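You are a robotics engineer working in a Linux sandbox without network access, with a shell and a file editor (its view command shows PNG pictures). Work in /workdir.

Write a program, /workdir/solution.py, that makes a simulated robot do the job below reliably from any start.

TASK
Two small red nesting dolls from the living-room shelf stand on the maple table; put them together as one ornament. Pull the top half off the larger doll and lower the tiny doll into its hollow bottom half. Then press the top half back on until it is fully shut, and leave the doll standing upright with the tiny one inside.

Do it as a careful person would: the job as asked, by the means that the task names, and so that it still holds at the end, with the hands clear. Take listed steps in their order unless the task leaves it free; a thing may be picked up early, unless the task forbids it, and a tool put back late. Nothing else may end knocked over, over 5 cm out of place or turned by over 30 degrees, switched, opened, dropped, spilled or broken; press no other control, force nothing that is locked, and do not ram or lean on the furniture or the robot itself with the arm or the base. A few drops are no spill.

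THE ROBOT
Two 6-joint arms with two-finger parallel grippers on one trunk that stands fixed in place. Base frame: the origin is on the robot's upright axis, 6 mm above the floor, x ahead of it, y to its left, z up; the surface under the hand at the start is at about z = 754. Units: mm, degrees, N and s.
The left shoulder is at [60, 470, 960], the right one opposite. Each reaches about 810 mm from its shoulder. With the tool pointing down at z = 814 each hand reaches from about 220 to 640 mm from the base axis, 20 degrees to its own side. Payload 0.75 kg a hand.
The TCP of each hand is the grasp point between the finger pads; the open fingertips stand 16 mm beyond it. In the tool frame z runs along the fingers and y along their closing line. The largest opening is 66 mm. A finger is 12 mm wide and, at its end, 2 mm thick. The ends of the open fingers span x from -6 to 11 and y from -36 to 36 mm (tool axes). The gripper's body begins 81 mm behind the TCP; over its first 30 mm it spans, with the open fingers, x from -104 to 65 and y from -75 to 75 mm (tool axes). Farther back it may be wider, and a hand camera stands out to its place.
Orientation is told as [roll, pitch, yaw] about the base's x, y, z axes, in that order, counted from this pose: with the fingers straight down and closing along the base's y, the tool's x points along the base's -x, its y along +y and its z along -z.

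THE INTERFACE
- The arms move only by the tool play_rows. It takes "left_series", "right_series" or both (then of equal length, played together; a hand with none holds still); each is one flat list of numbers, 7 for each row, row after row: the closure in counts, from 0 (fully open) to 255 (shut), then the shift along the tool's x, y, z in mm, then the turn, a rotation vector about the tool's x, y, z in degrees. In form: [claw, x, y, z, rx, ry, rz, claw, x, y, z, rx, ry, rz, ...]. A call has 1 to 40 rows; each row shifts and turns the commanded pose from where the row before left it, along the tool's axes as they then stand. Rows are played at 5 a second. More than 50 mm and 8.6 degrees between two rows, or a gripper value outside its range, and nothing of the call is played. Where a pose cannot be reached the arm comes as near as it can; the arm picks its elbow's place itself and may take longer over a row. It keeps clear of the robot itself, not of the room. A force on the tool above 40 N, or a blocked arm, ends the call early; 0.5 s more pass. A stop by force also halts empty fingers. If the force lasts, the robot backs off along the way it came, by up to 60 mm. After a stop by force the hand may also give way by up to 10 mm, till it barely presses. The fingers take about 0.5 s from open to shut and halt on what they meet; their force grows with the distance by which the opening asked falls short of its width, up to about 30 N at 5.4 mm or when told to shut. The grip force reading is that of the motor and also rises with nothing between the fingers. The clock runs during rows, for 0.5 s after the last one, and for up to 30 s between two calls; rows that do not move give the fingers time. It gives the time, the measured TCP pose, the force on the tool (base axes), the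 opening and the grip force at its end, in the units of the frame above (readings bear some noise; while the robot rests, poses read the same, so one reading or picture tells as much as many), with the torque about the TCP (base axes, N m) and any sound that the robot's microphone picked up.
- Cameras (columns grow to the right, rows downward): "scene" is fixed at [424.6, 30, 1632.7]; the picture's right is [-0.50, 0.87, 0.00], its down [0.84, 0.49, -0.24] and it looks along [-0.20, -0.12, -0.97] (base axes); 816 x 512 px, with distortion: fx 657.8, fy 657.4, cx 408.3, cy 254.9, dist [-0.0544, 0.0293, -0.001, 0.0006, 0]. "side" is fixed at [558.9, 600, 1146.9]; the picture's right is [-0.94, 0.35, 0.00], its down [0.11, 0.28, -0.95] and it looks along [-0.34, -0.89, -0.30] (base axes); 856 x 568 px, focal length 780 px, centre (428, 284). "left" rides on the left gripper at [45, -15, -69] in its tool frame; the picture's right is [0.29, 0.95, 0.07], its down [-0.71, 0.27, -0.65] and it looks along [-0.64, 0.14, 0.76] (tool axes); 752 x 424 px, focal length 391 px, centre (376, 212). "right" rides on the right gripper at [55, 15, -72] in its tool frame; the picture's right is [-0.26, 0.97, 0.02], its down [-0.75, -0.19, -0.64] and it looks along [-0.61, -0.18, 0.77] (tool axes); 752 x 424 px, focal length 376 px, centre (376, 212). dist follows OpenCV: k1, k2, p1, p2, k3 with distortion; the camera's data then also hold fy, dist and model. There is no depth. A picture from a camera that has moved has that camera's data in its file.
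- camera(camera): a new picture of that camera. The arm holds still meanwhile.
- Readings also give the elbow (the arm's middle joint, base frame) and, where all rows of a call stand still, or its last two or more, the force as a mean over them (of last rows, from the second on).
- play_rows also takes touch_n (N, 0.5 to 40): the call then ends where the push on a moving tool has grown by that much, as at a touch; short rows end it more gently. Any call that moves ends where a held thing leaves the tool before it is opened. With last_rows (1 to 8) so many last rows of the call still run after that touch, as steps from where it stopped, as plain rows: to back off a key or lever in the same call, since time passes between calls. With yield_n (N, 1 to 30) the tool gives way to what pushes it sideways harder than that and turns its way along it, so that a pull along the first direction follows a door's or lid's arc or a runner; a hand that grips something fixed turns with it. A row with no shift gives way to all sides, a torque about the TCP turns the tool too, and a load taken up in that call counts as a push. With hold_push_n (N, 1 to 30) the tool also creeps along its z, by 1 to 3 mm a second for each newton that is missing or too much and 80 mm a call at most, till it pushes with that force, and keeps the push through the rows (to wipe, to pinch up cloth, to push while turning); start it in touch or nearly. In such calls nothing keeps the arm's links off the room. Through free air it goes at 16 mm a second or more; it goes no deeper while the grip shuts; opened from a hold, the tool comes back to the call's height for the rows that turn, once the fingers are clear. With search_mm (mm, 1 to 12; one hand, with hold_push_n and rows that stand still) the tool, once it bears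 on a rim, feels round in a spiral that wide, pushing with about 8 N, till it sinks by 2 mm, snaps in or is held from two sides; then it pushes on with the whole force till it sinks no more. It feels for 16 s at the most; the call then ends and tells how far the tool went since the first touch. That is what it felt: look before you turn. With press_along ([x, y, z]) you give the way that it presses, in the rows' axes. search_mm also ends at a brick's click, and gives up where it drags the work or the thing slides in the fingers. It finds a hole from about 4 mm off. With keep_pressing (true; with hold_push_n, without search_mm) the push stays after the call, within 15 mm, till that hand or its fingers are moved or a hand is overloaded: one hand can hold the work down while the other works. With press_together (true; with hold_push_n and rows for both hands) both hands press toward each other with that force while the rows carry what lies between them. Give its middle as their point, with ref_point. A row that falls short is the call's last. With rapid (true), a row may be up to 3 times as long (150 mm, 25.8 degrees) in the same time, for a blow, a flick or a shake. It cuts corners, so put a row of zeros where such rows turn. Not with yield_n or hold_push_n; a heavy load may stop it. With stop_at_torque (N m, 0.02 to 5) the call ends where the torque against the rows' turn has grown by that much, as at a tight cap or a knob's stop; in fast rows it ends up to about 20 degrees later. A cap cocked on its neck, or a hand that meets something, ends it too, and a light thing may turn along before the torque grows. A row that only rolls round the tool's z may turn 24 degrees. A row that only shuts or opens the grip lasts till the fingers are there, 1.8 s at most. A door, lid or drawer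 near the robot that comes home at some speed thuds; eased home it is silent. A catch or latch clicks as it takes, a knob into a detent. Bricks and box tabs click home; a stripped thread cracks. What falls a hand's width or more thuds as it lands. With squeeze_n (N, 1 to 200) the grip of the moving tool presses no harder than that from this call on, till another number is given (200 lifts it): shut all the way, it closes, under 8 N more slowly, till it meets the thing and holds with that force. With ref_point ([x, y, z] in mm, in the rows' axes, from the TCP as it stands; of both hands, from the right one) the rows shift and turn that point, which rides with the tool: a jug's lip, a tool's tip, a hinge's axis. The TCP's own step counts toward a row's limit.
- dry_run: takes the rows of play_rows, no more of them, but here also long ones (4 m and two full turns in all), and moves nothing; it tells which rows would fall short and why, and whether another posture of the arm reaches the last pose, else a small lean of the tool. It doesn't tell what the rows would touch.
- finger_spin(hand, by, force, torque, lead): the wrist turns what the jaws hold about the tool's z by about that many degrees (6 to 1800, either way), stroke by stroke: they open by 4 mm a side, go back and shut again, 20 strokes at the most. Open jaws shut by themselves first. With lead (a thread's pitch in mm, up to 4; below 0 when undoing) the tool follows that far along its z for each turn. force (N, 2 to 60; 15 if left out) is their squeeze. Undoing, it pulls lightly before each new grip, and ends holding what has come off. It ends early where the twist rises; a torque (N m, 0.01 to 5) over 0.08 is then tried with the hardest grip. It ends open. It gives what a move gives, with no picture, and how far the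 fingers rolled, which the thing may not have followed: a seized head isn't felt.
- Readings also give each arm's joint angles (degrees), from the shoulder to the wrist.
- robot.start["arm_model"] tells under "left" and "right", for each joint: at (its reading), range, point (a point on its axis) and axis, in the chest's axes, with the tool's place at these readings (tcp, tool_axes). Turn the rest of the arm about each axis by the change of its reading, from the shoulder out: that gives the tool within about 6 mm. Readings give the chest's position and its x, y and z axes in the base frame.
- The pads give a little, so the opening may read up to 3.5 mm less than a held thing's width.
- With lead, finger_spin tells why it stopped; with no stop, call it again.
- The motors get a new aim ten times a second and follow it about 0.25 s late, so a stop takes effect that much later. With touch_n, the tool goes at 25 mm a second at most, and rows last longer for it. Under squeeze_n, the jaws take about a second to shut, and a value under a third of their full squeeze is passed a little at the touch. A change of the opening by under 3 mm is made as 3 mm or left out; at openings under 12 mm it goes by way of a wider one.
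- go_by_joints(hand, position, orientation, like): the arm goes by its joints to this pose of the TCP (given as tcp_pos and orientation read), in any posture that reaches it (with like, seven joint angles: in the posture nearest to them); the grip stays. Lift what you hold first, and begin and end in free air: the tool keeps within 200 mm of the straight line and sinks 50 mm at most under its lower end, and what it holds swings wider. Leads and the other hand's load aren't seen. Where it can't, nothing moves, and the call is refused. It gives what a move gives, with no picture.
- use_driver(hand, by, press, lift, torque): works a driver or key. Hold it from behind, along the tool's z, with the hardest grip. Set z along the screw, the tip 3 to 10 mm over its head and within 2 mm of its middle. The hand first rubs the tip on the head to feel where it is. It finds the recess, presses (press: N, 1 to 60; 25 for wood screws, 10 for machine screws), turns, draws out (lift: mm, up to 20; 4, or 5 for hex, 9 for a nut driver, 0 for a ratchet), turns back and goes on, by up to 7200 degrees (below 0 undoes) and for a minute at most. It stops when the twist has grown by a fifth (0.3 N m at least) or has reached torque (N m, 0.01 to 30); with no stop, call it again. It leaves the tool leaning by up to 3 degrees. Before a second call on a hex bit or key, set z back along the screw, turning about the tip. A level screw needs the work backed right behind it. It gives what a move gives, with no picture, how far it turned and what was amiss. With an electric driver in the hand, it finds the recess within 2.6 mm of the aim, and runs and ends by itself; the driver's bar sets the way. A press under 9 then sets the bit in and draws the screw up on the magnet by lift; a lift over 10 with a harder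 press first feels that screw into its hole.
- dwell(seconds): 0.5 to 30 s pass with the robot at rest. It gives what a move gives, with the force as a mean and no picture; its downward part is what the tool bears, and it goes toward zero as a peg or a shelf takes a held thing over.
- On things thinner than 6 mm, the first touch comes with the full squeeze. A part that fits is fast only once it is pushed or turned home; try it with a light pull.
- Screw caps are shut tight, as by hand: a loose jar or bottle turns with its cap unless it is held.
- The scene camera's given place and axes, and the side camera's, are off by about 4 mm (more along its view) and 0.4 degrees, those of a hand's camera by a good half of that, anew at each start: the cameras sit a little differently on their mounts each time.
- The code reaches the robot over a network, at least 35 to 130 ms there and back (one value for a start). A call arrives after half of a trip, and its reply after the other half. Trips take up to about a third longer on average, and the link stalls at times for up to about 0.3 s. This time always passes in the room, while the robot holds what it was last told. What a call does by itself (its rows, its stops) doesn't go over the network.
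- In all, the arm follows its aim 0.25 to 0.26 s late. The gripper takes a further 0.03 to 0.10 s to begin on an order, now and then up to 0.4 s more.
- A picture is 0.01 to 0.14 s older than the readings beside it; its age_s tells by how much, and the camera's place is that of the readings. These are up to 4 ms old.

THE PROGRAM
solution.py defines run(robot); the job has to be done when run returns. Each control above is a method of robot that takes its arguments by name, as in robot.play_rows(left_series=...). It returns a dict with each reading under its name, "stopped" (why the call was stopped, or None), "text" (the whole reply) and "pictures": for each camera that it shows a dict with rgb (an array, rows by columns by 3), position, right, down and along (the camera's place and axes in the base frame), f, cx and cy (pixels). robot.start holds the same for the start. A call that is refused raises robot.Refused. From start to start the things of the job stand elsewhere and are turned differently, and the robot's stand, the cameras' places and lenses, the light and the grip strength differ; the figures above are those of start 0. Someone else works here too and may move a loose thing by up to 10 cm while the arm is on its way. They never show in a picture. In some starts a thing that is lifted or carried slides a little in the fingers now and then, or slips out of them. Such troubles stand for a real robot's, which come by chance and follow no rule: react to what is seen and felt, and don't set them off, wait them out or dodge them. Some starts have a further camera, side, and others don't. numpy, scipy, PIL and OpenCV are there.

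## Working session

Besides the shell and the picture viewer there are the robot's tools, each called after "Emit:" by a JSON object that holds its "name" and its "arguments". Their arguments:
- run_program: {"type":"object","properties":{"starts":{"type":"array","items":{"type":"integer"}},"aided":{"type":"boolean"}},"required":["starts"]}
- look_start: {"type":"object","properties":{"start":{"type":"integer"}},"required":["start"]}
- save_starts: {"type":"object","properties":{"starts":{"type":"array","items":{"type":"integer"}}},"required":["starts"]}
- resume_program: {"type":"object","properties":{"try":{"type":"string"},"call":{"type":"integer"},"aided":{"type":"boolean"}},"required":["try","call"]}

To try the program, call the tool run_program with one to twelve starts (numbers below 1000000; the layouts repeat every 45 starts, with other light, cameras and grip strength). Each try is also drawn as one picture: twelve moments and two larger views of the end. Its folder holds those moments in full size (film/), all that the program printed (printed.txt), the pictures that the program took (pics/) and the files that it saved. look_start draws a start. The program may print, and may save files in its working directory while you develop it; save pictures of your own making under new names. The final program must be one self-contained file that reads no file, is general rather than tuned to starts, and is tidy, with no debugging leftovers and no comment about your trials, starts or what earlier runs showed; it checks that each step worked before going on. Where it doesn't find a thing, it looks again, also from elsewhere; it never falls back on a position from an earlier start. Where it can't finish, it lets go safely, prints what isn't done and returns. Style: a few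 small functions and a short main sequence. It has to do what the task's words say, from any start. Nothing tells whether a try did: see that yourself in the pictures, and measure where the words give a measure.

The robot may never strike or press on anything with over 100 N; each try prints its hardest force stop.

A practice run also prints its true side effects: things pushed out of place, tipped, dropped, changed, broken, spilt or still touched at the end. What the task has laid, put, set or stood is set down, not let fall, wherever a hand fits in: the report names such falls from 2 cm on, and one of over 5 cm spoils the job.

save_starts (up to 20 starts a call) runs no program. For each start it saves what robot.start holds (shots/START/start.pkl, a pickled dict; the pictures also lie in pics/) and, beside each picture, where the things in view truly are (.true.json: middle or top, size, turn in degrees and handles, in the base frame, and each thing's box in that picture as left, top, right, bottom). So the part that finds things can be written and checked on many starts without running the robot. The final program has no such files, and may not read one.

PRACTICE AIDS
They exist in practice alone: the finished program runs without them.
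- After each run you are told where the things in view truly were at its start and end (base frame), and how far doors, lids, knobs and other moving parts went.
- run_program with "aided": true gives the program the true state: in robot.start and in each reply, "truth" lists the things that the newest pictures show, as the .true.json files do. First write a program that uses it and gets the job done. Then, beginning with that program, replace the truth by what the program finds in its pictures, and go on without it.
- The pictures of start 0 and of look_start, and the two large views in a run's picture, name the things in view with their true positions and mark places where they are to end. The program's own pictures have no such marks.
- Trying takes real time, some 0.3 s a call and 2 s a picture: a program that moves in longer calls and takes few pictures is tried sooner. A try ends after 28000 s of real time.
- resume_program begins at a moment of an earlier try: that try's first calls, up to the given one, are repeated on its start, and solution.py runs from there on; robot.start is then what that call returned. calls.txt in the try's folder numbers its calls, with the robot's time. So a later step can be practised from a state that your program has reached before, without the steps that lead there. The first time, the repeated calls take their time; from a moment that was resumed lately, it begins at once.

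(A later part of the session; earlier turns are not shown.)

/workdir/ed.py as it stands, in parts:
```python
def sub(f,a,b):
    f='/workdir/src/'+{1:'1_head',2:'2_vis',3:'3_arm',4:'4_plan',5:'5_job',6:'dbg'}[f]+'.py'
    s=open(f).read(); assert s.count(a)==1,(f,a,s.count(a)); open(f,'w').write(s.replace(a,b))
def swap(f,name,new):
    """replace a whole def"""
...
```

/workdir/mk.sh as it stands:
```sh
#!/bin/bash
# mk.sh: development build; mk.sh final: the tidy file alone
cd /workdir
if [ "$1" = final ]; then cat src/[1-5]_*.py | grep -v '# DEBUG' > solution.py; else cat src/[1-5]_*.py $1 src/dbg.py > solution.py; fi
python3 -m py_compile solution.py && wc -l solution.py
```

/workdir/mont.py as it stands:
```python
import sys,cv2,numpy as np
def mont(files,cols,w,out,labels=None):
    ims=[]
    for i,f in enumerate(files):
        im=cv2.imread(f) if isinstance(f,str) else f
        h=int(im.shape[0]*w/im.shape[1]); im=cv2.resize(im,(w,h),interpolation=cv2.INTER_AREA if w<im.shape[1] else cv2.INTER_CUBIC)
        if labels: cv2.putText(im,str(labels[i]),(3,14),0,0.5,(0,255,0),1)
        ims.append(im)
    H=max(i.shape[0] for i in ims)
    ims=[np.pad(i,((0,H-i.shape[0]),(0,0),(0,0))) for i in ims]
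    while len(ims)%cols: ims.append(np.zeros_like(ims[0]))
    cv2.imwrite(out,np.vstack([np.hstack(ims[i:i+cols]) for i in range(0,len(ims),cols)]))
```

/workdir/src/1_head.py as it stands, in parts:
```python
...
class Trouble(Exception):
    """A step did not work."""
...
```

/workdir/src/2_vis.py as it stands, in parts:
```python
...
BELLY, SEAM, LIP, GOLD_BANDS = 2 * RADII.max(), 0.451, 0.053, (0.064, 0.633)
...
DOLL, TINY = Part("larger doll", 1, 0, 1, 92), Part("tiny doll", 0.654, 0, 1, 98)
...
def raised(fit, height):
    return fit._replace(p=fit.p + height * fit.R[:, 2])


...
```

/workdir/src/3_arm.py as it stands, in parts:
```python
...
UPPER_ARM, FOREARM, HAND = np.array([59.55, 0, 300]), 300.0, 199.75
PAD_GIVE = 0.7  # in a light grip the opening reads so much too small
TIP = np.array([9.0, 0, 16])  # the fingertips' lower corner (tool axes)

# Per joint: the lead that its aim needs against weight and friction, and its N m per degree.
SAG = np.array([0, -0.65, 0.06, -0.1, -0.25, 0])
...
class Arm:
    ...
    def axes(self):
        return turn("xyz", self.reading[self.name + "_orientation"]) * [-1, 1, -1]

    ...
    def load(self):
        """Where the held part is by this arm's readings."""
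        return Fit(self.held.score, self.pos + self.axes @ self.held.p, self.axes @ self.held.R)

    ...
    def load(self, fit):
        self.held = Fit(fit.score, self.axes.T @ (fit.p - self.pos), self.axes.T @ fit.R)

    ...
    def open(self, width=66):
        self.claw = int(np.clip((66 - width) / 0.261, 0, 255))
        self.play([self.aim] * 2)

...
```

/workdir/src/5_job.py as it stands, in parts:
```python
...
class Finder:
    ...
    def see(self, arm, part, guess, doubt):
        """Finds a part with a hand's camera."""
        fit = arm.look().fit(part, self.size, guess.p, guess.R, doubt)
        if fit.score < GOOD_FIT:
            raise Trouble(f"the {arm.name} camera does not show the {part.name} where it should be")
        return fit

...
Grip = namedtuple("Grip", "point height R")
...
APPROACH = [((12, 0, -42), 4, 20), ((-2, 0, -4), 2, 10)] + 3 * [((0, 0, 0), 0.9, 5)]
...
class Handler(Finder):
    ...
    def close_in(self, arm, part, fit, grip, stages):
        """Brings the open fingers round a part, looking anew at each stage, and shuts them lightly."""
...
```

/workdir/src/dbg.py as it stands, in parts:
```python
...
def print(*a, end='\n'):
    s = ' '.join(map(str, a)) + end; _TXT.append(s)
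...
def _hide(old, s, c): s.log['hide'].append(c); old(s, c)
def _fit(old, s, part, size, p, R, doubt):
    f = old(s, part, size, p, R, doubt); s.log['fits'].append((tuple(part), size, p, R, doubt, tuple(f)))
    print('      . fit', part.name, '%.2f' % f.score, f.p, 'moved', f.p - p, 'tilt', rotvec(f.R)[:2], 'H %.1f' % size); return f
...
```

```bash
cd /workdir && cat src/5_job.py; cat ed.py; cat L; cat ev.py
```

```text
# ---------------------------------------------------------------- finding

USUAL_SIZE, USUAL_TABLE = 55.5, 760.0  # first guesses only; both are then measured
GOOD_FIT, FAIR_FIT = 0.45, 0.35
# Poses high at an arm's own side (x, y and heading for the right one), its camera on the table.
LOOKOUTS = [(300, -280, 45), (420, -380, 90), (330, -520, -30)]


def rise(arm):
    arm.go(np.r_[arm.pos[:2], max(arm.pos[2], USUAL_TABLE + 130)], arm.axes)


def stand_by(arm, lookout=LOOKOUTS[0]):
    x, y, heading = lookout
    rise(arm)
    arm.go(np.array([x, y * arm.side, USUAL_TABLE + 230]), attitude(heading * arm.side, 90), 40)


class Finder:
    """Keeps track of the dolls' size and of where their parts are."""

    def __init__(self, robot):
        self.link = Link(robot)
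        self.holder, self.worker = self.arms = [Arm(self.link, "left"), Arm(self.link, "right")]
        self.size, self.sized = USUAL_SIZE, False  # the larger doll's height
        self.parts = {DOLL, TINY}  # what there is apart from each other
        self.places, self.misses = {}, []  # where parts were last seen, and sought in vain

    def views(self):
        """Pictures of the table: from the scene camera, then also from the free hands elsewhere."""
        yield View(self.link.picture("scene"))
        for lookout, arm in product(LOOKOUTS, self.arms):
            if not arm.part:
                stand_by(arm, lookout)
                yield View(self.link.picture("scene"))
                yield arm.look()

    def unlikeness(self, part, place, diameter):
        """How badly a red spot suits a part, by its size and by where the part was before."""
        odd_size = ((diameter / (0.45 * part.scale * self.size) - 1) / 0.15) ** 2
        moved = norm(place - self.places.get(part, place))
        missed = sum(what is part and norm(place - where) < 20 for what, where in self.misses)
        remote = moved > 400 or min(norm(place - arm.shoulder) for arm in self.arms) > 800
        return min(odd_size, 3) + np.sqrt(moved / 20) + 2 * missed + 9 * remote

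    def survey(self, view):
        """Notes the places of the loose parts that a picture shows, and returns these parts."""
        parts = list(self.parts - {CUP} - {arm.part for arm in self.arms})
        spots = [(head - 30 * UP, diameter) for head, diameter in view.heads(USUAL_TABLE + 30)
                 if CUP not in self.parts or norm((head - self.places[CUP]) * FLAT) > 20]
        costs = np.full((len(parts), len(spots) + 2), 9.0)
        for (i, part), (rank, spot) in product(enumerate(parts), enumerate(spots)):
            costs[i, rank] = self.unlikeness(part, *spot) + rank / 2
        found = {part: spots[k][0] for part, k in zip(parts, linear_sum_assignment(costs)[1]) if k < len(spots)}
        print("   survey", *[np.r_[p[:2], d].round().astype(int) for p, d in spots], *["%s %s" % (k.name[:3], v[:2].astype(int)) for k, v in found.items()])  # DEBUG
        self.places.update(found)
        return set(found)

    def find(self, *parts):
        missing = set(parts)
        for view in self.views():
            missing -= self.survey(view)
            if not missing:
                return
        self.misses.clear()
        raise Trouble(f"the {missing.pop().name} is nowhere to be seen")

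    def see(self, arm, part, guess, doubt):
        """Finds a part with a hand's camera."""
        fit = arm.look().fit(part, self.size, guess.p, guess.R, doubt)
        if fit.score < GOOD_FIT:
            raise Trouble(f"the {arm.name} camera does not show the {part.name} where it should be")
        return fit

    def look_at(self, arm, part, place, heading):
        """Brings a hand's camera near a place and sees how the part stands or lies there."""
        if strain(arm, place, heading, WORKER_PITCH) > 100:
            raise Trouble(f"the {part.name} is out of reach")
        guess, R = place + arm.bias, attitude(heading, 66)
        arm.open()
        arm.go(guess + turn("z", heading) @ (-80, 0, 80) - R @ TIP, R)
        view = arm.look()
        fits = [view.fit(part, self.size, guess, arm.tilt, 45, 25)]
        if fits[0].score < 0.75:
            for azimuth in range(0, 360, 30):
                R = arm.tilt @ turn("ZY", [azimuth, part.lying])
                length = (part.high - part.low - 0.2) * R[:, 2] * FLAT
                p = guess + part.scale * self.size * (0.3 * UP - length)
                fits.append(view.fit(part, self.size, p, R, 40, 25))
        fit = best([fits[0]._replace(score=fits[0].score + 0.05)] + fits[1:])
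        if fit.score < 0.55:
            self.misses.append((part, place))
            raise Trouble(f"the {part.name} is not where it was")
        return fit

    def in_cup(self, part):
        """Whether the holder's camera shows a part just above the cup's seam."""
        guess = raised(self.holder.load, SEAM * self.size + 2)
        return self.holder.look().fit(part, self.size, guess.p, guess.R, 4).score > GOOD_FIT


# ---------------------------------------------------------------- taking and setting down

# A point of the tool is put so high on a part's axis; R is the tool's axes in the part's.
Grip = namedtuple("Grip", "point height R")
# The stages of closing in: the hand's offset (tool axes), its tolerance, and the fit's doubt.
APPROACH = [((12, 0, -42), 4, 20), ((-2, 0, -4), 2, 10)] + 3 * [((0, 0, 0), 0.9, 5)]
SQUEEZE = {DOLL: 200, TOP: 200, CUP: 200, TINY: 18}


def grip_pose(fit, grip, offset=(0, 0, 0)):
    R = fit.R @ grip.R
    return raised(fit, grip.height).p + R @ np.subtract(offset, grip.point), R


class Handler(Finder):
    """Takes parts, carries them and stands them on the table."""

    def close_in(self, arm, part, fit, grip, stages):
        """Brings the open fingers round a part, looking anew at each stage, and shuts them lightly."""
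        arm.open(BELLY * part.scale * self.size + 17)
        for offset, within, doubt in stages:
            arm.reach(*grip_pose(fit, grip, offset), within)
            fit = self.see(arm, part, fit, doubt)
            if norm(grip_pose(fit, grip)[0] - arm.pos) < 1.3:
                break
        arm.shut(8)
        return fit

    def measure(self, arm, fit, R):
        """Gauges the larger doll's belly between the fingers, since a picture has no scale."""
        grip = Grip((3, 0, 0), 0.42 * self.size, R)
        fit = self.close_in(arm, DOLL, fit, grip, APPROACH[:3])
        scale = (arm.width + PAD_GIVE) / BELLY / self.size
        if abs(scale - 1) > 0.2:
            raise Trouble("the fingers have missed the larger doll")
        self.size, self.sized = self.size * scale, True
        arm.open(arm.width + 17)
        return self.see(arm, DOLL, fit, 15)

    def grasp(self, arm, part, fit, grip, stages):
        fit = self.close_in(arm, part, fit, grip, stages)
        if not -4 < arm.width + PAD_GIVE - BELLY * part.scale * self.size < 2:
            raise Trouble(f"the {arm.name} hand has no good hold of the {part.name}")
        arm.shut(SQUEEZE[part])
        arm.part, arm.load = part, fit

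    def take(self, arm, part, place, heading):
        """Grips a standing part: the holder below the seam, the worker above it."""
        R = attitude(heading, HOLDER_PITCH if arm is self.holder else WORKER_PITCH)
        fit, stages = self.look_at(arm, part, place, heading), APPROACH
        self.require_standing(arm, part, fit)
        arm.failures.append((place, heading))
        if not self.sized:
            fit, stages = self.measure(arm, fit, R), APPROACH[2:]
        if arm is self.holder:
            grip = Grip(TIP, 4.5, R)
        else:
            heights = {DOLL: SEAM * self.size + 2.5, TOP: 3.5, TINY: 0.47 * TINY.scale * self.size}
            grip = Grip(TIP + (1, 0, -1), heights[part], R)
        self.grasp(arm, part, fit, grip, stages)
        arm.bias, arm.tilt = arm.load.p - place, arm.load.R
        arm.failures.pop()

    def check_load(self, view):
        """Sees how the worker's load now sits in the fingers."""
        arm = self.worker
        fit = view.fit(arm.part, self.size, arm.load.p, arm.load.R, 8)
        if fit.score < GOOD_FIT:
            raise Trouble(f"the {arm.part.name} has slid in the {arm.name} hand")
        arm.load = fit
        print("      . held", arm.held.p, np.degrees(np.cross(UP, attitude(0, WORKER_PITCH) @ arm.held.R[:, 2]))[:2], arm.width)  # DEBUG
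        return fit

    def upright(self, place, heading):
        """The worker's pose that holds its load upright at a place, leaning by 8 degrees at most."""
        arm = self.worker
        R = arm.tilt @ attitude(heading, WORKER_PITCH)
        lean = np.degrees(np.cross(R @ arm.held.R[:, 2], arm.tilt[:, 2]))
        R = matrix(lean * 8 / max(norm(lean), 8)) @ R
        return place - R @ arm.held.p, R

    def carry(self, place, heading, lift):
        """Lifts the worker's load and brings it over a place as this arm reads it."""
        arm = self.worker
        arm.reach(arm.pos + (place[2] + lift - arm.load.p[2]) * UP, arm.axes, 4)
        arm.go(*self.upright(place + lift * UP, heading), 20)

    def lower(self, p, R):
        """Lowers the worker toward a pose until its load is held up. Tells whether it was."""
        arm = self.worker
        arm.reach(p + 10 * UP, R, 3)
        for depth in range(-2, 17, 3):
            arm.go(p - depth * UP, R, 3, free=False)
            if arm.pos[2] > p[2] - depth + 2.5:
                arm.bear(0)
                return True
        arm.go(p, R)
        return False

    def set_down(self, place, heading):
        """Carries the worker's load to a place and lowers it. Tells whether it stands there."""
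        arm = self.worker
        self.carry(place + arm.bias, heading, 58 if arm.part is DOLL else 48)
        with suppress(Trouble):
            self.check_load(arm.look())
        stands = self.lower(*self.upright(place + arm.bias, heading))
        self.places[arm.part], arm.bias = place, arm.load.p - place
        return stands

    def others(self, part):
        """Discs for the other parts."""
        return np.vstack([NOTHING] + [disc(self.places[other], 17 * other.scale) for other in self.parts - {part}])

    def require_standing(self, arm, part, fit):
        """Where a part lies, begins to stand it up and has the step start over."""
        if fit.R[2, 2] > 0.7:
            return
        fit = fit._replace(p=fit.p - arm.bias)
        if self.holder.part and norm(self.holder.pos - fit.p) < 300:
            self.holder.let_go()
        free = [arm for arm in self.arms if not arm.part]
        for arm in free:
            stand_by(arm)
        self.stand_up(free, part, fit)
        raise Trouble(f"the {part.name} had fallen over")

    def stand_up(self, arms, part, fit):
        """Grips a lying part from its head's side and stands it up. Where no arm gets round to that
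        side, turns it on the table so that one does."""
        place, azimuth = np.r_[fit.p[:2], USUAL_TABLE], np.degrees(np.arctan2(fit.R[1, 2], fit.R[0, 2]))
        _, arm, facing, pitch = plan_lying(arms, place, azimuth, self.others(part))
        print("   lying %.1f" % _, arm.name, facing, pitch, "azimuth", azimuth)  # DEBUG
        self.worker, self.holder = arm, self.arms[arm is self.arms[0]]
        height = 7 if part is TOP else 0.38 * part.scale * self.size
        grip = Grip((4, 0, 9), height, attitude(0, pitch - part.lying) @ turn("z", facing))
        fit = Fit(0, fit.p + arm.bias, arm.tilt @ turn("ZY", [azimuth, part.lying]))
        p, R = grip_pose(fit, grip, (25, 0, -110))
        arm.go(p + 70 * UP, R)
        self.grasp(arm, part, fit, grip, [((25, 0, -110), 6, 40)] + APPROACH)
        rest, lay = arm.pos, arm.axes
        arm.reach(rest + 45 * UP, lay, 4)
        spots = [place + turn("z", angle) @ (r, 0, 0) for angle, r in product(range(0, 360, 45), (0, 50))]
        if facing == 0 and pitch > 110:
            _, heading, spot = cheapest((*easiest_heading(arm, spot, self.others(part), NOTHING), spot) for spot in spots)
            self.set_down(spot, heading)
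        else:
            _, by = cheapest((strain_at(arm, rest, turn("z", by) @ lay) + abs(by) / 100
                              + plan_lying(arms, place, azimuth + by, self.others(part))[0], by)
                             for by in range(-150, 151, 15) if by)
            self.lower(rest, turn("z", by) @ lay)
        arm.let_go()


# ---------------------------------------------------------------- the job

class Job(Handler):
    """The steps of the job. Each can be begun again after trouble."""

    def __init__(self, robot):
        super().__init__(robot)
        self.plan = self.home = self.home_heading = self.top_heading = None
        self.cup = None  # the bottom half as the worker sees it
        self.aloft = self.nested = False

    @property
    def joined(self):
        """The halves part with a pop and go home with a snap."""
        return self.link.heard.rfind("snap") >= self.link.heard.rfind("pop")

    def note_halves(self, apart):
        self.parts = ({TOP, CUP} if apart else {DOLL}) | (set() if self.nested else {TINY})

    def heading_for(self, part, place, liked=None):
        holder_hand = footprint(self.plan.place, self.plan.holder_heading, WHOLE_HAND)
        return easiest_heading(self.worker, place, self.others(part),
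                               holder_hand if self.holder.part else NOTHING, liked)

    def adopt(self, plan):
        self.plan, self.worker, self.holder = plan, plan.worker, plan.holder

    def put_aside(self):
        """Stands the worker's load on a free spot that is out of both hands' ways."""
        part, plan, view = self.worker.part, self.plan, View(self.link.picture("scene"))
        self.survey(view)
        ways = [footprint(plan.place, plan.heading, LOW_PARTS)]
        for other in self.parts - {part, CUP}:
            heading = self.heading_for(other, self.places[other], plan.heading)[1]
            ways += [footprint(self.places[other], heading, LOW_PARTS), disc(self.places[other], 30)]
        options = []
        for angle, radius in product(range(0, 360, 30), (0, 60, 90)):
            spot = self.home + turn("z", angle) @ (radius, 0, 0)
            cost, heading = self.heading_for(part, spot, plan.heading)
            cost += crowding(disc(spot, 17), np.vstack(ways)) + view.clutter(spot) + radius / 100
            options.append((cost, heading, spot))
        _, heading, spot = cheapest(options)
        self.set_down(spot, heading)
        self.worker.let_go()
        return heading

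    def hold_halves(self):
        """Has the worker grip the top where it sits on the cup, and the holder the cup."""
        if self.holder.part:
            self.take(self.worker, TOP, self.plan.place + SEAM * self.size * UP, self.plan.heading)
        else:
            self.find(*self.parts)
            place = self.places[DOLL]
            self.adopt(make_plan(self.arms, place, None if self.nested else self.places[TINY], MEETING_PLACES))
            heading = self.plan.heading if self.plan.place is place else self.heading_for(DOLL, place)[1]
            self.take(self.worker, DOLL, place, heading)
            if self.home is None:
                self.home, self.home_heading = place, heading
            if self.plan.place is not place:
                self.aloft = not self.set_down(self.plan.place, self.plan.heading)
            self.take(self.holder, DOLL, self.plan.place, self.plan.holder_heading)
            self.holder.part, self.holder.load = CUP, self.see(self.holder, DOLL, self.holder.load, 6)
            self.worker.part, self.worker.load = TOP, raised(self.worker.load, SEAM * self.size)
        self.cup = raised(self.check_load(self.worker.look()), -SEAM * self.size)._replace(R=self.worker.tilt)
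        self.places[TOP] = self.places[CUP] = self.plan.place

    def fetch(self, part, liked):
        """Has the holder keep the cup and the worker take a part; they swap if that is much easier."""
        self.find(part)
        place = self.places[part]
        plan = make_plan(self.arms, self.places[CUP], place, [])
        if self.holder.part and not self.aloft and self.heading_for(part, place)[0] > plan.cost + 8:
            self.holder.let_go()
        if not self.holder.part:
            for arm in self.arms:
                stand_by(arm)
            self.adopt(plan)
            self.take(self.holder, CUP, plan.place, plan.holder_heading)
            self.cup = None
        self.take(self.worker, part, place, self.heading_for(part, place, liked)[1])
        self.cup = self.cup or Fit(0, plan.place + self.worker.bias, self.worker.tilt)

    def offset(self, doubt=6):
        """How far the base of the worker's load is from the middle of the cup's seam.

        Each hand's camera counts mostly across its own line of sight."""
        part, seam = self.worker.part, SEAM * self.size
        near, far = self.worker.look(), self.holder.look()
        load, cup = self.check_load(near), self.cup
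        near.hide(outline(near.eye, part, self.size, load.p, load.R)[0])
        far_cup = far.refine(CUP, self.size, self.holder.load.p, self.holder.load.R)
        across = far_cup.R @ cup.R.T
        far_load = far.fit(part, self.size, far_cup.p + across @ (load.p - cup.p), across @ load.R, doubt)
        guess = load.p - across.T @ (far_load.p - far_cup.p) if far_load.score > FAIR_FIT else cup.p
        sightings = (far, far_load, far_cup), (near, load, near.fit(CUP, self.size, guess, cup.R, 5))
        weights, total = np.zeros((3, 3)), np.zeros(3)
        for view, above, below in sightings:
            sight = below.R.T @ unit(above.p - view.eye)
            weight = (LEVEL - 0.95 * np.outer(sight, sight)) * (min(above.score, below.score) > FAIR_FIT)
            weights += weight
            total += weight @ below.R.T @ (above.p - raised(below, seam).p)
            DBG.append(" ".join(map(str, (below.R.T @ (above.p - raised(below, seam).p), rotvec(below.R.T @ above.R)[:2].round().astype(int), "%.2f %.2f" % (above.score, below.score)))))  # DEBUG
        if not weights.any():
            raise Trouble(f"neither hand sees the {part.name} at the bottom half")
        offset = np.linalg.solve(weights, total)
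        print("    H", DBG[-2], "W", DBG[-1], "=", offset, _truth(_TR[0]))  # DEBUG
        self.cup = raised(cup._replace(p=load.p - cup.R @ offset), -seam)
        return offset

    def over_cup(self, height):
        return self.upright(raised(self.cup, SEAM * self.size + height).p, self.plan.heading)

    def bring(self, height):
        """Carries the worker's load to the cup and then over it, so far above the seam."""
        heading, self.worker.tilt = self.plan.heading, self.cup.R
        self.carry(self.cup.p - turn("z", heading) @ (40, 0, 0), heading, SEAM * self.size + height)
        self.offset(25)
        self.worker.reach(*self.over_cup(height), 2)

    def hover(self, height, within):
        """Centres the worker's load over the cup, its base so far above the seam."""
        for attempt in range(10):
            if norm((self.offset() - height * UP) * [1, 1, 0.5]) < within + attempt / 12:
                return
            self.worker.reach(*self.over_cup(height), 0.7 * within)
        raise Trouble(f"the {self.worker.part.name} could not be centred over the bottom half")

    def pull(self):
        """Draws the halves apart, harder and harder, until they part."""
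        worker, holder = self.worker, self.holder
        seat, R, stand, S = worker.pos, worker.axes, holder.pos, holder.axes
        for force in range(0, 36, 4):
            holder.go(stand - 2 * UP, S, push=force / 2, free=False)
            worker.go(seat + 8 * UP, R, 4, push=-force, free=False)
            if not self.joined:
                break
        holder.go(stand - 2 * UP, S, free=False)
        worker.go(seat + 14 * UP, R, free=False)

    def press(self):
        """Presses the top down, harder and harder, until it snaps home or proves to sit on the lip."""
        for force in range(0, 36, 5):
            self.worker.bear(force)
            miss = self.offset()
            if self.joined or force >= 10 and miss[2] > LIP * self.size - 0.5:
                break
        self.worker.bear(5 * self.joined)
        return miss

    def open_doll(self):
        self.hold_halves()
        self.offset()  # DEBUG
        self.pull()
        if self.offset()[2] < 5:
            raise Trouble("the top did not come off")
        self.note_halves(apart=True)
        self.top_heading = self.put_aside()

    def nest_tiny(self):
        self.fetch(TINY, self.plan.heading)
        self.bring(17)
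        self.hover(7, 1.5)
        arm = self.worker
        room = (arm.pos + arm.axes @ TIP - arm.load.p)[2] - LIP * self.size - 3
        arm.reach(*self.over_cup(-1), 1.5)
        arm.go(*self.over_cup(-room), 3, free=False)
        self.holder.look()  # DEBUG
        arm.let_go()
        self.places[TINY], self.nested = self.plan.place, self.in_cup(HEAD)
        if not self.nested:
            raise Trouble("the tiny doll is not in the bottom half")
        self.note_halves(apart=True)

    def close_doll(self):
        if TOP in self.parts:
            self.fetch(TOP, self.top_heading)
            self.bring(21)
            self.hover(19, 2.5)
        else:
            self.hold_halves()
        descent = -4.5 * UP
        for _ in range(10):
            self.hover(LIP * self.size + 2.5, 0.8)
            self.worker.nudge(descent, free=False)
            miss = self.press()
            if self.joined:
                self.places[DOLL] = self.plan.place
                return self.note_halves(apart=False)
            descent[:2] = np.clip(descent[:2] - 0.4 * miss[:2], -1.5, 1.5)
        raise Trouble("the top does not go on")

    def leave_standing(self):
        """Leaves the shut doll where it stood, sees that it is upright and clears the hands."""
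        arm = self.worker
        if self.holder.part:
            if not arm.part:
                self.hold_halves()
            self.holder.open(self.holder.width + 14)
            arm.bear(0)
            self.holder.let_go()
            arm.part, arm.load = DOLL, raised(arm.load, -SEAM * self.size)
        else:
            self.find(DOLL)
        heading = self.heading_for(DOLL, self.places[DOLL], self.plan.heading)[1]
        if norm(self.places[DOLL] - self.home) > 25:
            if not arm.part:
                self.take(arm, DOLL, self.places[DOLL], heading)
            stand_by(self.holder)
            heading = self.heading_for(DOLL, self.home, self.home_heading)[1]
            self.set_down(self.home, heading)
        arm.let_go()
        self.require_standing(arm, DOLL, self.look_at(arm, DOLL, self.places[DOLL], heading))
        for arm in self.arms:
            stand_by(arm)
        if not self.joined:
            raise Trouble("the top has come loose again")

    def recover(self):
        """After trouble: sets down the worker's load, clears the free hands and takes stock."""
        for arm in self.arms:
            arm.practice[:] = 0
            if arm.part and arm.width < 8:
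                self.places[arm.part], arm.part = np.r_[(arm.load.p - arm.bias)[:2], USUAL_TABLE], None
        self.note_halves(apart=not self.joined)
        if self.worker.part is DOLL and not self.joined:
            self.worker.part, self.worker.load = TOP, raised(self.worker.load, SEAM * self.size)
        for arm in self.arms:
            if not arm.part or arm is self.worker and arm.part not in self.parts:
                arm.look()  # DEBUG
                arm.let_go()
                stand_by(arm)
        if self.worker.part is DOLL:
            self.set_down(self.home, self.heading_for(DOLL, self.home, self.home_heading)[1])
            self.worker.let_go()
        elif self.worker.part:
            self.put_aside()
        stand_by(self.worker)
        if self.holder.part and not self.joined:
            covered = self.in_cup(TOP)
            self.nested = self.nested or not covered and self.in_cup(HEAD)
            self.note_halves(apart=not covered)


def run(robot):
    job = Job(robot)
    for attempt in range(6):
        try:
            if attempt:
                job.recover()
            if DOLL in job.parts and not job.nested:
                job.open_doll()
            if not job.nested:
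                job.nest_tiny()
            if not job.joined:
                job.close_doll()
            job.leave_standing()
            print("done")
            return
        except Trouble as trouble:
            print(trouble)
    print("not done")
def sub(f,a,b):
    f='/workdir/src/'+{1:'1_head',2:'2_vis',3:'3_arm',4:'4_plan',5:'5_job',6:'dbg'}[f]+'.py'
    s=open(f).read(); assert s.count(a)==1,(f,a,s.count(a)); open(f,'w').write(s.replace(a,b))
def swap(f,name,new):
    """replace a whole def"""
    import re
    f='/workdir/src/'+{1:'1_head',2:'2_vis',3:'3_arm',4:'4_plan',5:'5_job',6:'dbg'}[f]+'.py'
    L=open(f).read().split('\n'); I=[i for i,l in enumerate(L) if re.match(r' *def %s\(' % name,l)]; assert len(I)==1,(name,I)
    i=I[0]; ind=len(L[i])-len(L[i].lstrip()); j=i+1
    while j<len(L) and (not L[j].strip() or len(L[j])-len(L[j].lstrip())>ind): j+=1
    while not L[j-1].strip(): j-=1
    L[i:j+(not new)]=new.strip('\n').split('\n') if new else []; open(f,'w').write('\n'.join(L))
#!/bin/bash
# L run.start [from-pattern] : short log
r=${1%.*}; s=${1#*.}; f=/workdir/runs/$(printf %03d $r)_start$s/log.txt
if [ -n "$2" ]; then sed -n "/$2/,\$p" $f; else cat $f; fi | if [ -n "$3" ]; then head -$3 | sed 's/lead \[[^]]*\]//'; else grep -v '^      \.'; fi | sed 's/  */ /g; s/\[ /[/g; s/, /,/g' | cut -c1-190
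# ev.py run[.start] : when things tipped or jumped while not held, and the troubles
import sys,re,glob,numpy as np
for spec in sys.argv[1:]:
    r,_,s=spec.partition('.')
    for f in sorted(glob.glob('/workdir/runs/%03d_start%s/log.txt'%(int(r),s or '*'))):
        print('==',f.split('/')[3]);last={};st=[];pic=0
        for l in open(f):
            if l.startswith(' >'): st.append(re.sub(r' +',' ',l[3:].strip())[:44])
            m=re.match(r' +\. pic (\d+)(.*)',l)
            if m:
                for n,x,y,z,t in re.findall(r'(\w{3})\[(-?\d+), (-?\d+), (-?\d+)\]/(\d+)',m[2]):
                    v=np.int_([x,y,z,t]);o=last.get(n,v);last[n]=v
                    if abs(v[3]-o[3])>9 or (np.hypot(*(v-o)[:2])>12 and not any(k.startswith(('carry','hover')) for k in st)): print('  pic',m[1],n,o,'->',v,'|',' ; '.join(st[-2:]))
                st=st[-1:]
            elif l[0] not in ' T\nD': print('  !',l.strip()[:90])
```

```bash
cd /workdir && python3 - <<'E'
from ed import *
sub(6,"def _fit(old, s, part, size, p, R, doubt):\n    f = old(s, part, size, p, R, doubt);","def _fit(old, s, part, size, p, R, doubt, *a):\n    f = old(s, part, size, p, R, doubt, *a);")
E
./mk.sh
```

```text
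1119 solution.py
```

Emit:
{"name": "run_program", "arguments": {"starts": [1], "aided": true}}

```text
start 1: the program ran to its end; ended at 305 s after 204 calls; force stops 0; side effects: nesting doll was pushed out of place; the hand isn't clear of nesting doll; picture: runs/033_start1/film.png
truly, at the start (base frame, mm): second smallest nesting doll middle [508.0, -58.0, 773.0], turned 72.0 degrees; smallest nesting doll middle [468.0, -21.0, 777.0], turned -59.0 degrees; top of the second smallest nesting doll middle [508.0, -58.0, 798.0], turned 72.0 degrees; poetry book middle [613.0, -391.0, 794.0], turned 46.0 degrees; travel book middle [613.0, -391.0, 773.0], turned 59.0 degrees
truly, at the end (base frame, mm): second smallest nesting doll middle [523.0, -99.0, 773.0], turned 27.0 degrees; smallest nesting doll middle [554.0, -5.0, 777.0], turned -55.0 degrees; top of the second smallest nesting doll middle [523.0, -99.0, 798.0], turned 27.0 degrees; tea timer middle [764.0, 117.0, 823.0], turned 77.0 degrees; poetry book middle [613.0, -391.0, 794.0], turned 46.0 degrees; travel book middle [613.0, -391.0, 773.0], turned 59.0 degrees; tumbler middle [706.0, 216.0, 807.0], turned 50.0 degrees; wooden tray middle [945.0, -118.0, 792.0], turned 85.0 degrees
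the left hand has no good hold of the larger doll; the left hand has no good hold of the larger doll; the left hand has no good hold of the larger doll; the left hand has no good hold of the larger doll; the left hand has no good hold of the larger doll; the left hand has no good hold of the larger doll; not done
```

```bash
cd /workdir && ./L 33.1 'survey' 75
```

```text
 survey [465 -24 15] [512 -62 24] lar [511 -62] tin [465 -24]
 plan 4.0 left [511.7 -62.3 760.0] -75 75
 > take left larger doll [511.7 -62.3 760.0] -75
 . l 2.1 [275.0 93.3 1063.9] w 66.1 F [0 0 0]
 . l 7.2 [492.0 13.1 855.1] w 66.1 F [-21 18 0]
 . pic 3 sec[508,-58,773]/0 sma[468,-21,777]/0 top[508,-58,798]/0
 . fit larger doll 0.79 [512.9 -65.9 739.8] moved [1.2 -3.6 -20.2] tilt [1.7 -0.0] H 55.5
 . l 8.8 [492.3 12.7 855.8] w 49.0 F [-13 12 2]
 . l 11.8 [502.7 -33.4 786.6] w 49.0 F [2 -1 5]
 . pic 4 sec[508,-58,773]/0 sma[554,-5,777]/0 top[508,-58,798]/0
 . fit larger doll 0.80 [507.1 -68.6 750.1] moved [-5.8 -2.8 10.3] tilt [1.9 0.5] H 55.5
 . l 14.2 [505.1 -70.6 779.0] w 49.0 F [-20 20 7]
 . l 15.2 [507.3 -71.1 781.2] w 49.0 F [6 -6 -3]
 . pic 5 sec[508,-58,773]/0 sma[554,-5,777]/0 top[508,-58,798]/0
 . fit larger doll 0.71 [508.5 -64.6 751.2] moved [1.4 4.0 1.1] tilt [1.9 0.4] H 55.5
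 . l 16.6 [509.7 -67.2 778.7] w 49.0 F [6 -5 5]
 . l 17.6 [508.1 -67.8 776.3] w 49.0 F [11 -9 -2]
 . l 18.6 [509.3 -67.5 776.5] w 49.0 F [-3 3 0]
 . pic 6 sec[508,-58,773]/0 sma[554,-5,777]/0 top[508,-58,798]/0
 . fit larger doll 0.75 [508.3 -65.0 751.5] moved [-0.2 -0.4 0.2] tilt [2.0 0.3] H 55.5
 . l 21.7 [512.1 -68.7 780.9] w 25.2 F [-6 5 0]
 . l 23.3 [511.8 -68.3 780.6] w 42.3 F [-7 6 2]
 . pic 7 sec[512,-57,773]/0 sma[554,-5,777]/0 top[512,-57,798]/0
 . fit larger doll 0.69 [505.1 -49.7 759.5] moved [-3.2 15.3 8.0] tilt [1.8 0.4] H 45.1
 . l 24.8 [511.8 -68.3 780.6] w 42.3 F [-7 7 1]
 . l 26.4 [504.3 -48.3 800.7] w 42.3 F [20 -17 -10]
 . l 27.4 [502.7 -47.0 799.0] w 42.3 F [-7 6 -1]
 . l 28.4 [505.9 -48.8 803.9] w 42.3 F [-1 1 0]
 . l 29.4 [505.6 -49.0 803.8] w 42.3 F [12 -10 -2]
 . l 30.4 [505.5 -48.0 802.9] w 42.3 F [6 -5 -1]
 . l 31.4 [504.7 -48.4 802.3] w 42.3 F [10 -8 -2]
 . l 32.4 [504.5 -48.3 802.0] w 42.3 F [12 -11 -2]
 . l 33.4 [503.5 -47.4 800.2] w 42.3 F [13 -12 -2]
 . pic 8 sec[512,-57,773]/0 sma[554,-5,777]/0 top[512,-57,798]/0
 . fit larger doll 0.83 [503.0 -47.5 761.3] moved [-2.2 2.2 1.8] tilt [1.7 0.5] H 45.1
 . l 34.6 [502.2 -43.9 798.9] w 42.3 F [-10 8 -2]
 . l 35.6 [501.9 -45.1 800.9] w 42.3 F [-12 10 -2]
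 . l 36.7 [501.9 -45.1 800.9] w 42.3 F [-11 11 -1]
 . l 37.7 [501.9 -45.1 800.9] w 42.3 F [-8 7 -1]
 . l 38.7 [501.9 -45.1 800.9] w 42.3 F [-8 7 -1]
 . l 39.7 [501.9 -45.1 800.9] w 42.3 F [-8 7 -2]
 . l 40.7 [501.9 -45.1 800.9] w 42.3 F [-8 6 -1]
 . l 41.7 [501.9 -45.1 800.9] w 42.3 F [-8 8 -2]
 . l 42.7 [501.9 -45.1 800.9] w 42.3 F [-9 6 -2]
 . l 43.7 [501.9 -45.1 800.9] w 42.3 F [-8 6 -1]
 . pic 9 sec[512,-57,773]/0 sma[554,-5,777]/0 top[512,-57,798]/0
 . fit larger doll 0.81 [503.2 -47.1 761.3] moved [0.2 0.5 0.1] tilt [1.9 0.5] H 45.1
 . l 47.3 [502.7 -46.4 804.7] w 0.0 F [7 -5 -2]
the left hand has no good hold of the larger doll
 > recover
 . pic 10 sec[511,-70,773]/0 sma[554,-5,777]/0 top[511,-70,798]/0
 . l 49.5 [502.6 -47.1 805.4] w 15.1 F [0 -1 1]
 . l 51.9 [498.8 -30.9 834.7] w 15.1 F [20 -19 -7]
 . l 53.9 [495.7 -13.8 878.5] w 15.1 F [19 -16 -6]
 . l 54.9 [496.3 -12.4 888.8] w 15.1 F [-2 2 -9]
 . l 59.5 [298.4 282.6 996.6] w 15.1 F [11 -10 1]
 . pic 11 sec[511,-70,773]/0 sma[554,-5,777]/0 top[511,-70,798]/0
 . r 60.6 [387.5 -242.5 992.7] w 66.1 F [-1 0 0]
 . r 63.0 [387.5 -242.5 1032.1] w 66.1 F [1 0 -8]
 . r 64.8 [388.3 -242.3 1077.3] w 66.1 F [-13 -8 -9]
 . r 65.9 [388.5 -242.6 1077.3] w 66.1 F [-3 -2 -5]
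 . r 69.1 [298.5 -280.7 994.7] w 66.1 F [12 8 3]
 . l 70.1 [298.4 282.7 996.3] w 15.1 F [10 -9 4]
 . l 71.1 [298.3 281.5 989.1] w 15.1 F [-10 8 -6]
 > find larger doll tiny doll
 . pic 12 sec[511,-70,773]/0 sma[554,-5,777]/0 top[511,-70,798]/0
 survey [552 -8 16] [514 -74 25] lar [513 -74] tin [551 -7]
 plan 1.7 left [513.7 -74.4 760.0] -60 90
 > take left larger doll [513.7 -74.4 760.0] -60
 . l 74.0 [298.6 281.2 989.0] w 65.5 F [4 -3 2]
 . l 78.0 [472.5 -6.7 853.8] w 65.5 F [-18 20 0]
 . pic 13 sec[511,-70,773]/0 sma[554,-5,777]/0 top[511,-70,798]/0
 . fit larger doll 0.76 [502.1 -53.3 770.0] moved [-11.6 21.1 10.0] tilt [1.6 -0.4] H 45.1
 . l 81.0 [472.4 -9.6 854.2] w 44.5 F [-3 3 3]
 . l 84.0 [479.5 -20.4 832.1] w 44.5 F [14 -14 -8]
```

```bash
cd /workdir && python3 -c "
import json,glob
for s in (0,1,2,3,4,5,6,7,8,9,10,11):
    f=glob.glob('shots/%d/pics/*scene*.true.json'%s)[0]; t=json.load(open(f))
    t=t if isinstance(t,list) else t.get('things',t)
    print(s,[(x['name'][:3],x['size']) for x in t if 'doll' in x['name']])
"; grep -h 'took' runs/031_start*/log.txt | head -50; grep -n ' w 2[0-9]\.' runs/033_start1/log.txt | cut -c1-200; cat ov.py | head -30; python3 ov.py 33.1@5,6,7
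```

```text
0 [('sec', [34.0, 34.0, 30.0]), ('sma', [23.0, 23.0, 39.0]), ('top', [34.0, 34.0, 32.0])]
1 [('sec', [29.0, 29.0, 26.0]), ('sma', [19.0, 19.0, 33.0]), ('top', [29.0, 29.0, 28.0])]
2 [('sec', [33.0, 33.0, 29.0]), ('sma', [22.0, 22.0, 38.0]), ('top', [33.0, 33.0, 32.0])]
3 [('sec', [31.0, 31.0, 27.0]), ('sma', [21.0, 21.0, 36.0]), ('top', [31.0, 31.0, 30.0])]
4 [('sec', [31.0, 31.0, 27.0]), ('sma', [20.0, 20.0, 35.0]), ('top', [30.0, 30.0, 29.0])]
5 [('sec', [34.0, 34.0, 30.0]), ('sma', [22.0, 22.0, 39.0]), ('top', [34.0, 34.0, 32.0])]
6 [('sec', [33.0, 33.0, 29.0]), ('sma', [22.0, 22.0, 37.0]), ('top', [33.0, 33.0, 31.0])]
7 [('sec', [30.0, 30.0, 26.0]), ('sma', [20.0, 20.0, 34.0]), ('top', [30.0, 30.0, 28.0])]
8 [('sec', [33.0, 33.0, 29.0]), ('sma', [22.0, 22.0, 38.0]), ('top', [33.0, 33.0, 32.0])]
9 [('sec', [33.0, 33.0, 29.0]), ('sma', [22.0, 22.0, 37.0]), ('top', [32.0, 32.0, 31.0])]
10 [('sec', [32.0, 32.0, 28.0]), ('sma', [21.0, 21.0, 37.0]), ('top', [32.0, 32.0, 31.0])]
11 [('sec', [33.0, 33.0, 29.0]), ('sma', [22.0, 22.0, 37.0]), ('top', [32.0, 32.0, 31.0])]
   took H 55.6 w 29.2 bias [ 6.0 -2.9  2.1]
   took H 54.9 w 30.4 bias [-1.0 -2.8 -8.0]
   took H 54.9 w 17.8 bias [12.6 -1.4 -2.9]
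   took H 54.9 w 29.2 bias [17.8 -0.4  0.5]
   took H 56.5 w 29.4 bias [ 4.2 -9.8  6.8]
   took H 56.1 w 30.9 bias [ -4.2 -10.4   0.9]
   took H 56.1 w 17.2 bias [ 9.6 -9.1  7.5]
   took H 56.1 w 29.8 bias [14.8 -8.9  6.5]
   took H 60.7 w 31.9 bias [-11.2   9.2  -0.4]
   took H 61.0 w 32.0 bias [-8.9  8.4 -2.2]
   took H 60.1 w 24.5 bias [-17.1  -6.0 -20.4]
   took H 52.1 w 27.3 bias [ 1.0  7.7 -4.9]
   took H 54.1 w 28.3 bias [  0.8   4.0 -10.1]
   took H 59.9 w 31.6 bias [-8.3 -3.1  0.1]
   took H 60.8 w 32.2 bias [-10.8  -7.7 -20.0]
   took H 56.5 w 29.7 bias [-5.8 10.1  0.7]
   took H 57.2 w 31.2 bias [-1.4 18.1 -2.3]
   took H 53.2 w 28.1 bias [-2.0  1.5 -8.1]
   took H 53.5 w 28.9 bias [13.1  5.5 -2.5]
   took H 53.5 w 16.7 bias [ 2.3  3.2 -9.2]
   took H 53.5 w 16.7 bias [-0.1  4.6 -8.9]
   took H 53.5 w 16.7 bias [-0.1  5.3 -9.2]
   took H 53.5 w 16.7 bias [ 0.1  5.1 -8.8]
   took H 58.8 w 31.2 bias [-5.3 -9.8  3.4]
   took H 59.1 w 32.8 bias [ -2.6 -17.6   8.3]
   took H 59.1 w 18.4 bias [ 5.9 -4.0  4.9]
   took H 59.1 w 31.2 bias [ 9.0 -6.1  2.3]
   took H 51.9 w 27.4 bias [-8.7 -4.2 -0.6]
   took H 52.1 w 27.8 bias [-18.2 -11.8  -1.2]
   took H 52.1 w 16.3 bias [-4.8 -1.0 -1.5]
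   took H 52.1 w 27.4 bias [-2.1  0.5 -0.6]
   took H 57.7 w 30.4 bias [ 4.7  2.3 -3.8]
   took H 58.4 w 32.2 bias [ -2.9   9.0 -10.8]
   took H 58.4 w 18.0 bias [14.9  5.2 -2.9]
   took H 58.4 w 31.7 bias [12.6  5.0 -2.0]
   took H 56.5 w 30.0 bias [-4.8 -4.4  3.1]
   took H 57.3 w 31.4 bias [-12.5  -5.6   1.2]
   took H 57.3 w 18.9 bias [-3.3 -1.3 -0.7]
   took H 57.3 w 30.3 bias [ 5.8 -2.0  1.9]
25:      . l 21.7 [512.1 -68.7 780.9] lead [-0.1 -1.0  0.8  0.3 -0.5 -0.7] w 25.2 F [-6  5  0]
for f in ('1_head','2_vis'): exec(open('/workdir/src/%s.py'%f).read())
from mont import mont
import glob,sys,pickle
def draw(m,v,fits,half=None):
    im=cv2.resize(m['pic']['rgb'][...,::-1].copy(),None,fx=2,fy=2,interpolation=cv2.INTER_CUBIC);U=[]
    for part,H,f in fits:
        P,N,line=outline(v.eye,Part(*part),H,f[1],f[2]);e,J,seen=v.edges(P,N,line,3);U.append(v.project(P))
        for u,x,s in zip(U[-1],e,seen): cv2.circle(im,tuple(map(int,np.clip(np.round(u*2+.5),-9999,9999))),1,(255,0,0) if not s else (0,255,0) if abs(x)<1.1 else (0,0,255),-1)
    if U and min(f[2][0] for f in fits)>.3 or len(U)>1: U=np.vstack(U)*2;c=(U.min(0)+U.max(0))/2;r=half or int(np.clip(np.ptp(U,axis=0).max()*.6,80,520))
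    else: c=np.array([752,424]);r=520
    return cv2.warpAffine(im,np.float64([[1,0,r-c[0]//1],[0,1,r-c[1]//1]]),(2*r,2*r))[::-1,::-1].copy()
def hv(m):
    v=View(m['pic'],m['shift'])
    for c in m['hide']: v.hide(c)
    return v
def pics(run):
    a,_,b=run.partition('.');return pickle.load(open(sorted(glob.glob('/workdir/runs/%s_start%s/log.pkl'%(a.zfill(3),b or '*')))[-1],'rb'))
if __name__=='__main__':
    ims=[];L=[]
    for spec in sys.argv[1:]:
        run,_,sel=spec.partition('@');M=list(enumerate(pics(run)))
        if sel: M=[M[i] for i in eval('np.r_[%s]'%sel) if i<len(M)]
        for i,m in M:
            F=m['fits'];ims.append(draw(m,hv(m),[(f[0],f[1],f[5]) for f in F]));L.append('%s %d %s'%(run,i,' '.join('%.2f'%f[5][0] for f in F)))
    c=min(len(ims),4 if len(ims)<=8 else 6 if len(ims)<=24 else 8);mont(ims,c,min(500,1560//c),'pics/m.png',L)
```

View /workdir/pics/m.png

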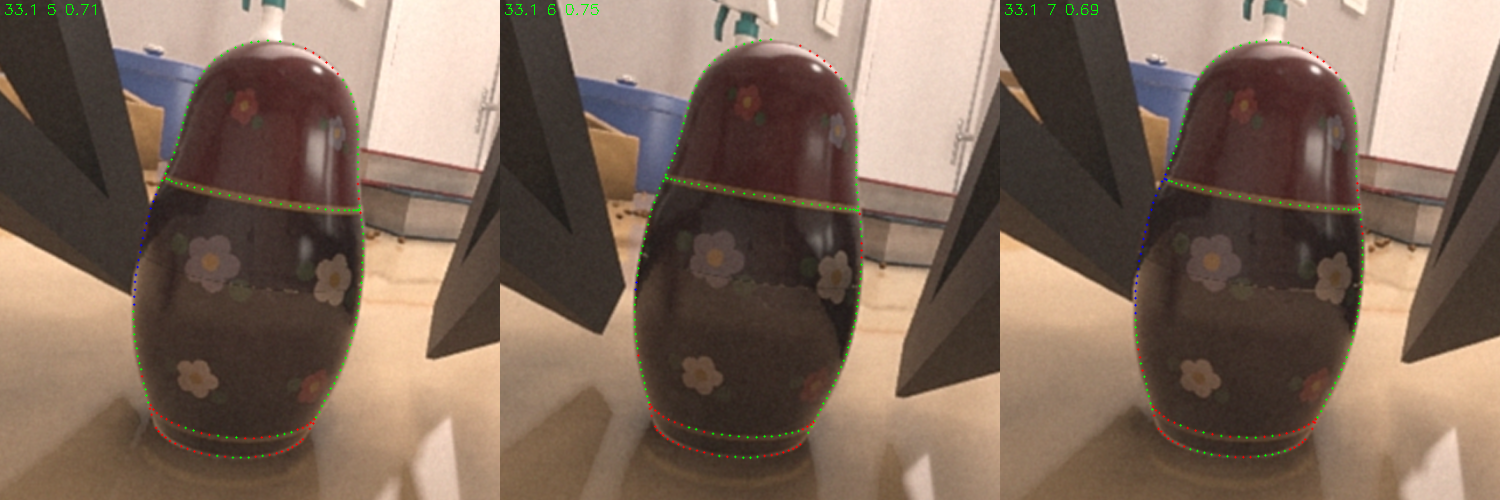

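```bash
cd /workdir && python3 - <<'E'
from ed import *
sub(3,"PAD_GIVE = 0.7  # in a light grip the opening reads so much too small\n","PAD_GIVE = 0.7  # in a light grip the opening reads so much too small\nTAPER = 0.14  # the gap between the fingers grows by so much for each mm back from their tips\n")
swap(5,'measure','''
    def measure(self, arm, fit, R):
        """Gauges the larger doll's belly between the fingers, since a picture has no scale."""
        grip = Grip((5, 0, 7), 0.4 * self.size, R)
        fit = self.close_in(arm, DOLL, fit, grip, APPROACH[:3])
        depth = (raised(fit, grip.height).p - arm.pos) @ arm.axes[:, 2] + CAMERA_BACK
        gap = arm.width + PAD_GIVE + TAPER * (TIP[2] + CAMERA_BACK)
        scale = gap / (BELLY * self.size + TAPER * depth)
        print("   caliper", arm.name, arm.width, "depth %.1f H %.1f" % (depth, self.size * scale))  # DEBUG
        if abs(scale - 1) > 0.2:
            raise Trouble("the fingers have missed the larger doll")
        self.size, self.sized = self.size * scale, True
        arm.open(BELLY * self.size + 17)
        return self.see(arm, DOLL, fit, 15)
''')
sub(3,"TIP = np.array([9.0, 0, 16])  # the fingertips' lower corner (tool axes)\n","TIP = np.array([9.0, 0, 16])  # the fingertips' lower corner (tool axes)\nCAMERA_BACK = 70  # from the TCP, along the tool\n")
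E
./mk.sh
cat > th.py <<'E'
# true H interval of a start
import json,glob,sys,numpy as np
def trueH(s):
    f=glob.glob('shots/%d/pics/*scene*.true.json'%s)
    if not f: return None
    t=json.load(open(f[0])); t=t if isinstance(t,list) else t.get('things',t)
    k={'sec':(.574,.504),'sma':(.574*.654,.654),'top':(.566,.549)};lo,hi=0,99
    for x in t:
        if 'doll' in x['name']:
            for v,c in zip(x['size'][1:],k[x['name'][:3]]): lo=max(lo,(v-.5)/c);hi=min(hi,(v+.5)/c)
    return round(lo,1),round(hi,1)
if __name__=='__main__':
    for f in sorted(glob.glob('runs/%03d_start*/log.txt'%int(sys.argv[1]))):
        s=int(f.split('start')[1].split('/')[0]);L=open(f).read().split('\n')
        print(s,trueH(s),*[l.strip() for l in L if 'caliper' in l],'| w',*[l.split()[4] for l in L if 'took' in l])
E
```

```text
1124 solution.py
```

Emit:
{"name": "run_program", "arguments": {"starts": [1,3], "aided": true}}

```text
start 1: the program ran to its end; ended at 350 s after 250 calls; force stops 0; side effects: nesting doll is still touched; picture: runs/034_start1/film.png
truly, at the start (base frame, mm): second smallest nesting doll middle [508.0, -58.0, 773.0], turned 72.0 degrees; smallest nesting doll middle [468.0, -21.0, 777.0], turned -59.0 degrees; top of the second smallest nesting doll middle [508.0, -58.0, 798.0], turned 72.0 degrees; poetry book middle [613.0, -391.0, 794.0], turned 46.0 degrees; travel book middle [613.0, -391.0, 773.0], turned 59.0 degrees
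truly, at the end (base frame, mm): second smallest nesting doll middle [510.0, -55.0, 774.0], turned 79.0 degrees; smallest nesting doll middle [508.0, -65.0, 803.0], turned -55.0 degrees; top of the second smallest nesting doll middle [583.0, -37.0, 775.0], turned 72.0 degrees; tea timer middle [764.0, 117.0, 823.0], turned 77.0 degrees; tumbler middle [706.0, 216.0, 807.0], turned 50.0 degrees; poetry book middle [613.0, -391.0, 794.0], turned 46.0 degrees; travel book middle [613.0, -391.0, 773.0], turned 59.0 degrees; teaspoon middle [794.0, 244.0, 768.0], turned 78.0 degrees; mug middle [706.0, 327.0, 808.0], turned -143.0 degrees; sugar bowl middle [893.0, 217.0, 793.0], turned 48.0 degrees; sugar bowl lid middle [893.0, 217.0, 837.0], turned 48.0 degrees; wooden tray middle [945.0, -118.0, 792.0], turned 85.0 degrees
pop 84.2; the tiny doll is not in the bottom half; the left arm was stopped: stopped in row 3 (left hand): the held thing left the tool; the left hand cannot get to [579.0 -35.0 776.0]; the left hand cannot get to [565.0   5.0 798.0]; the left hand cannot get to [565.0   5.0 798.0]; the left hand cannot get to [565.0   4.0 798.0]; not done

start 3: the program ran to its end; ended at 273 s after 193 calls; force stops 0; side effects: none; picture: runs/034_start3/film.png
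truly, at the start (base frame, mm): second smallest nesting doll middle [439.0, 79.0, 765.0], turned 104.0 degrees; smallest nesting doll middle [330.0, 89.0, 769.0], turned -172.0 degrees; top of the second smallest nesting doll middle [439.0, 79.0, 791.0], turned 104.0 degrees; poetry book middle [624.0, -229.0, 784.0], turned 37.0 degrees; tumbler middle [527.0, 443.0, 797.0], turned 49.0 degrees; travel book middle [625.0, -230.0, 763.0], turned 50.0 degrees
truly, at the end (base frame, mm): second smallest nesting doll middle [442.0, 80.0, 765.0], turned 105.0 degrees; smallest nesting doll middle [442.0, 79.0, 773.0], turned 171.0 degrees; top of the second smallest nesting doll middle [442.0, 80.0, 791.0], turned 106.0 degrees; tumbler middle [527.0, 443.0, 797.0], turned 49.0 degrees; poetry book middle [624.0, -229.0, 784.0], turned 37.0 degrees; travel book middle [625.0, -230.0, 763.0], turned 50.0 degrees; tea timer middle [674.0, 345.0, 814.0], turned 103.0 degrees; mug middle [543.0, 555.0, 799.0], turned -173.0 degrees
pop 77.3; snap 241.4; done
```

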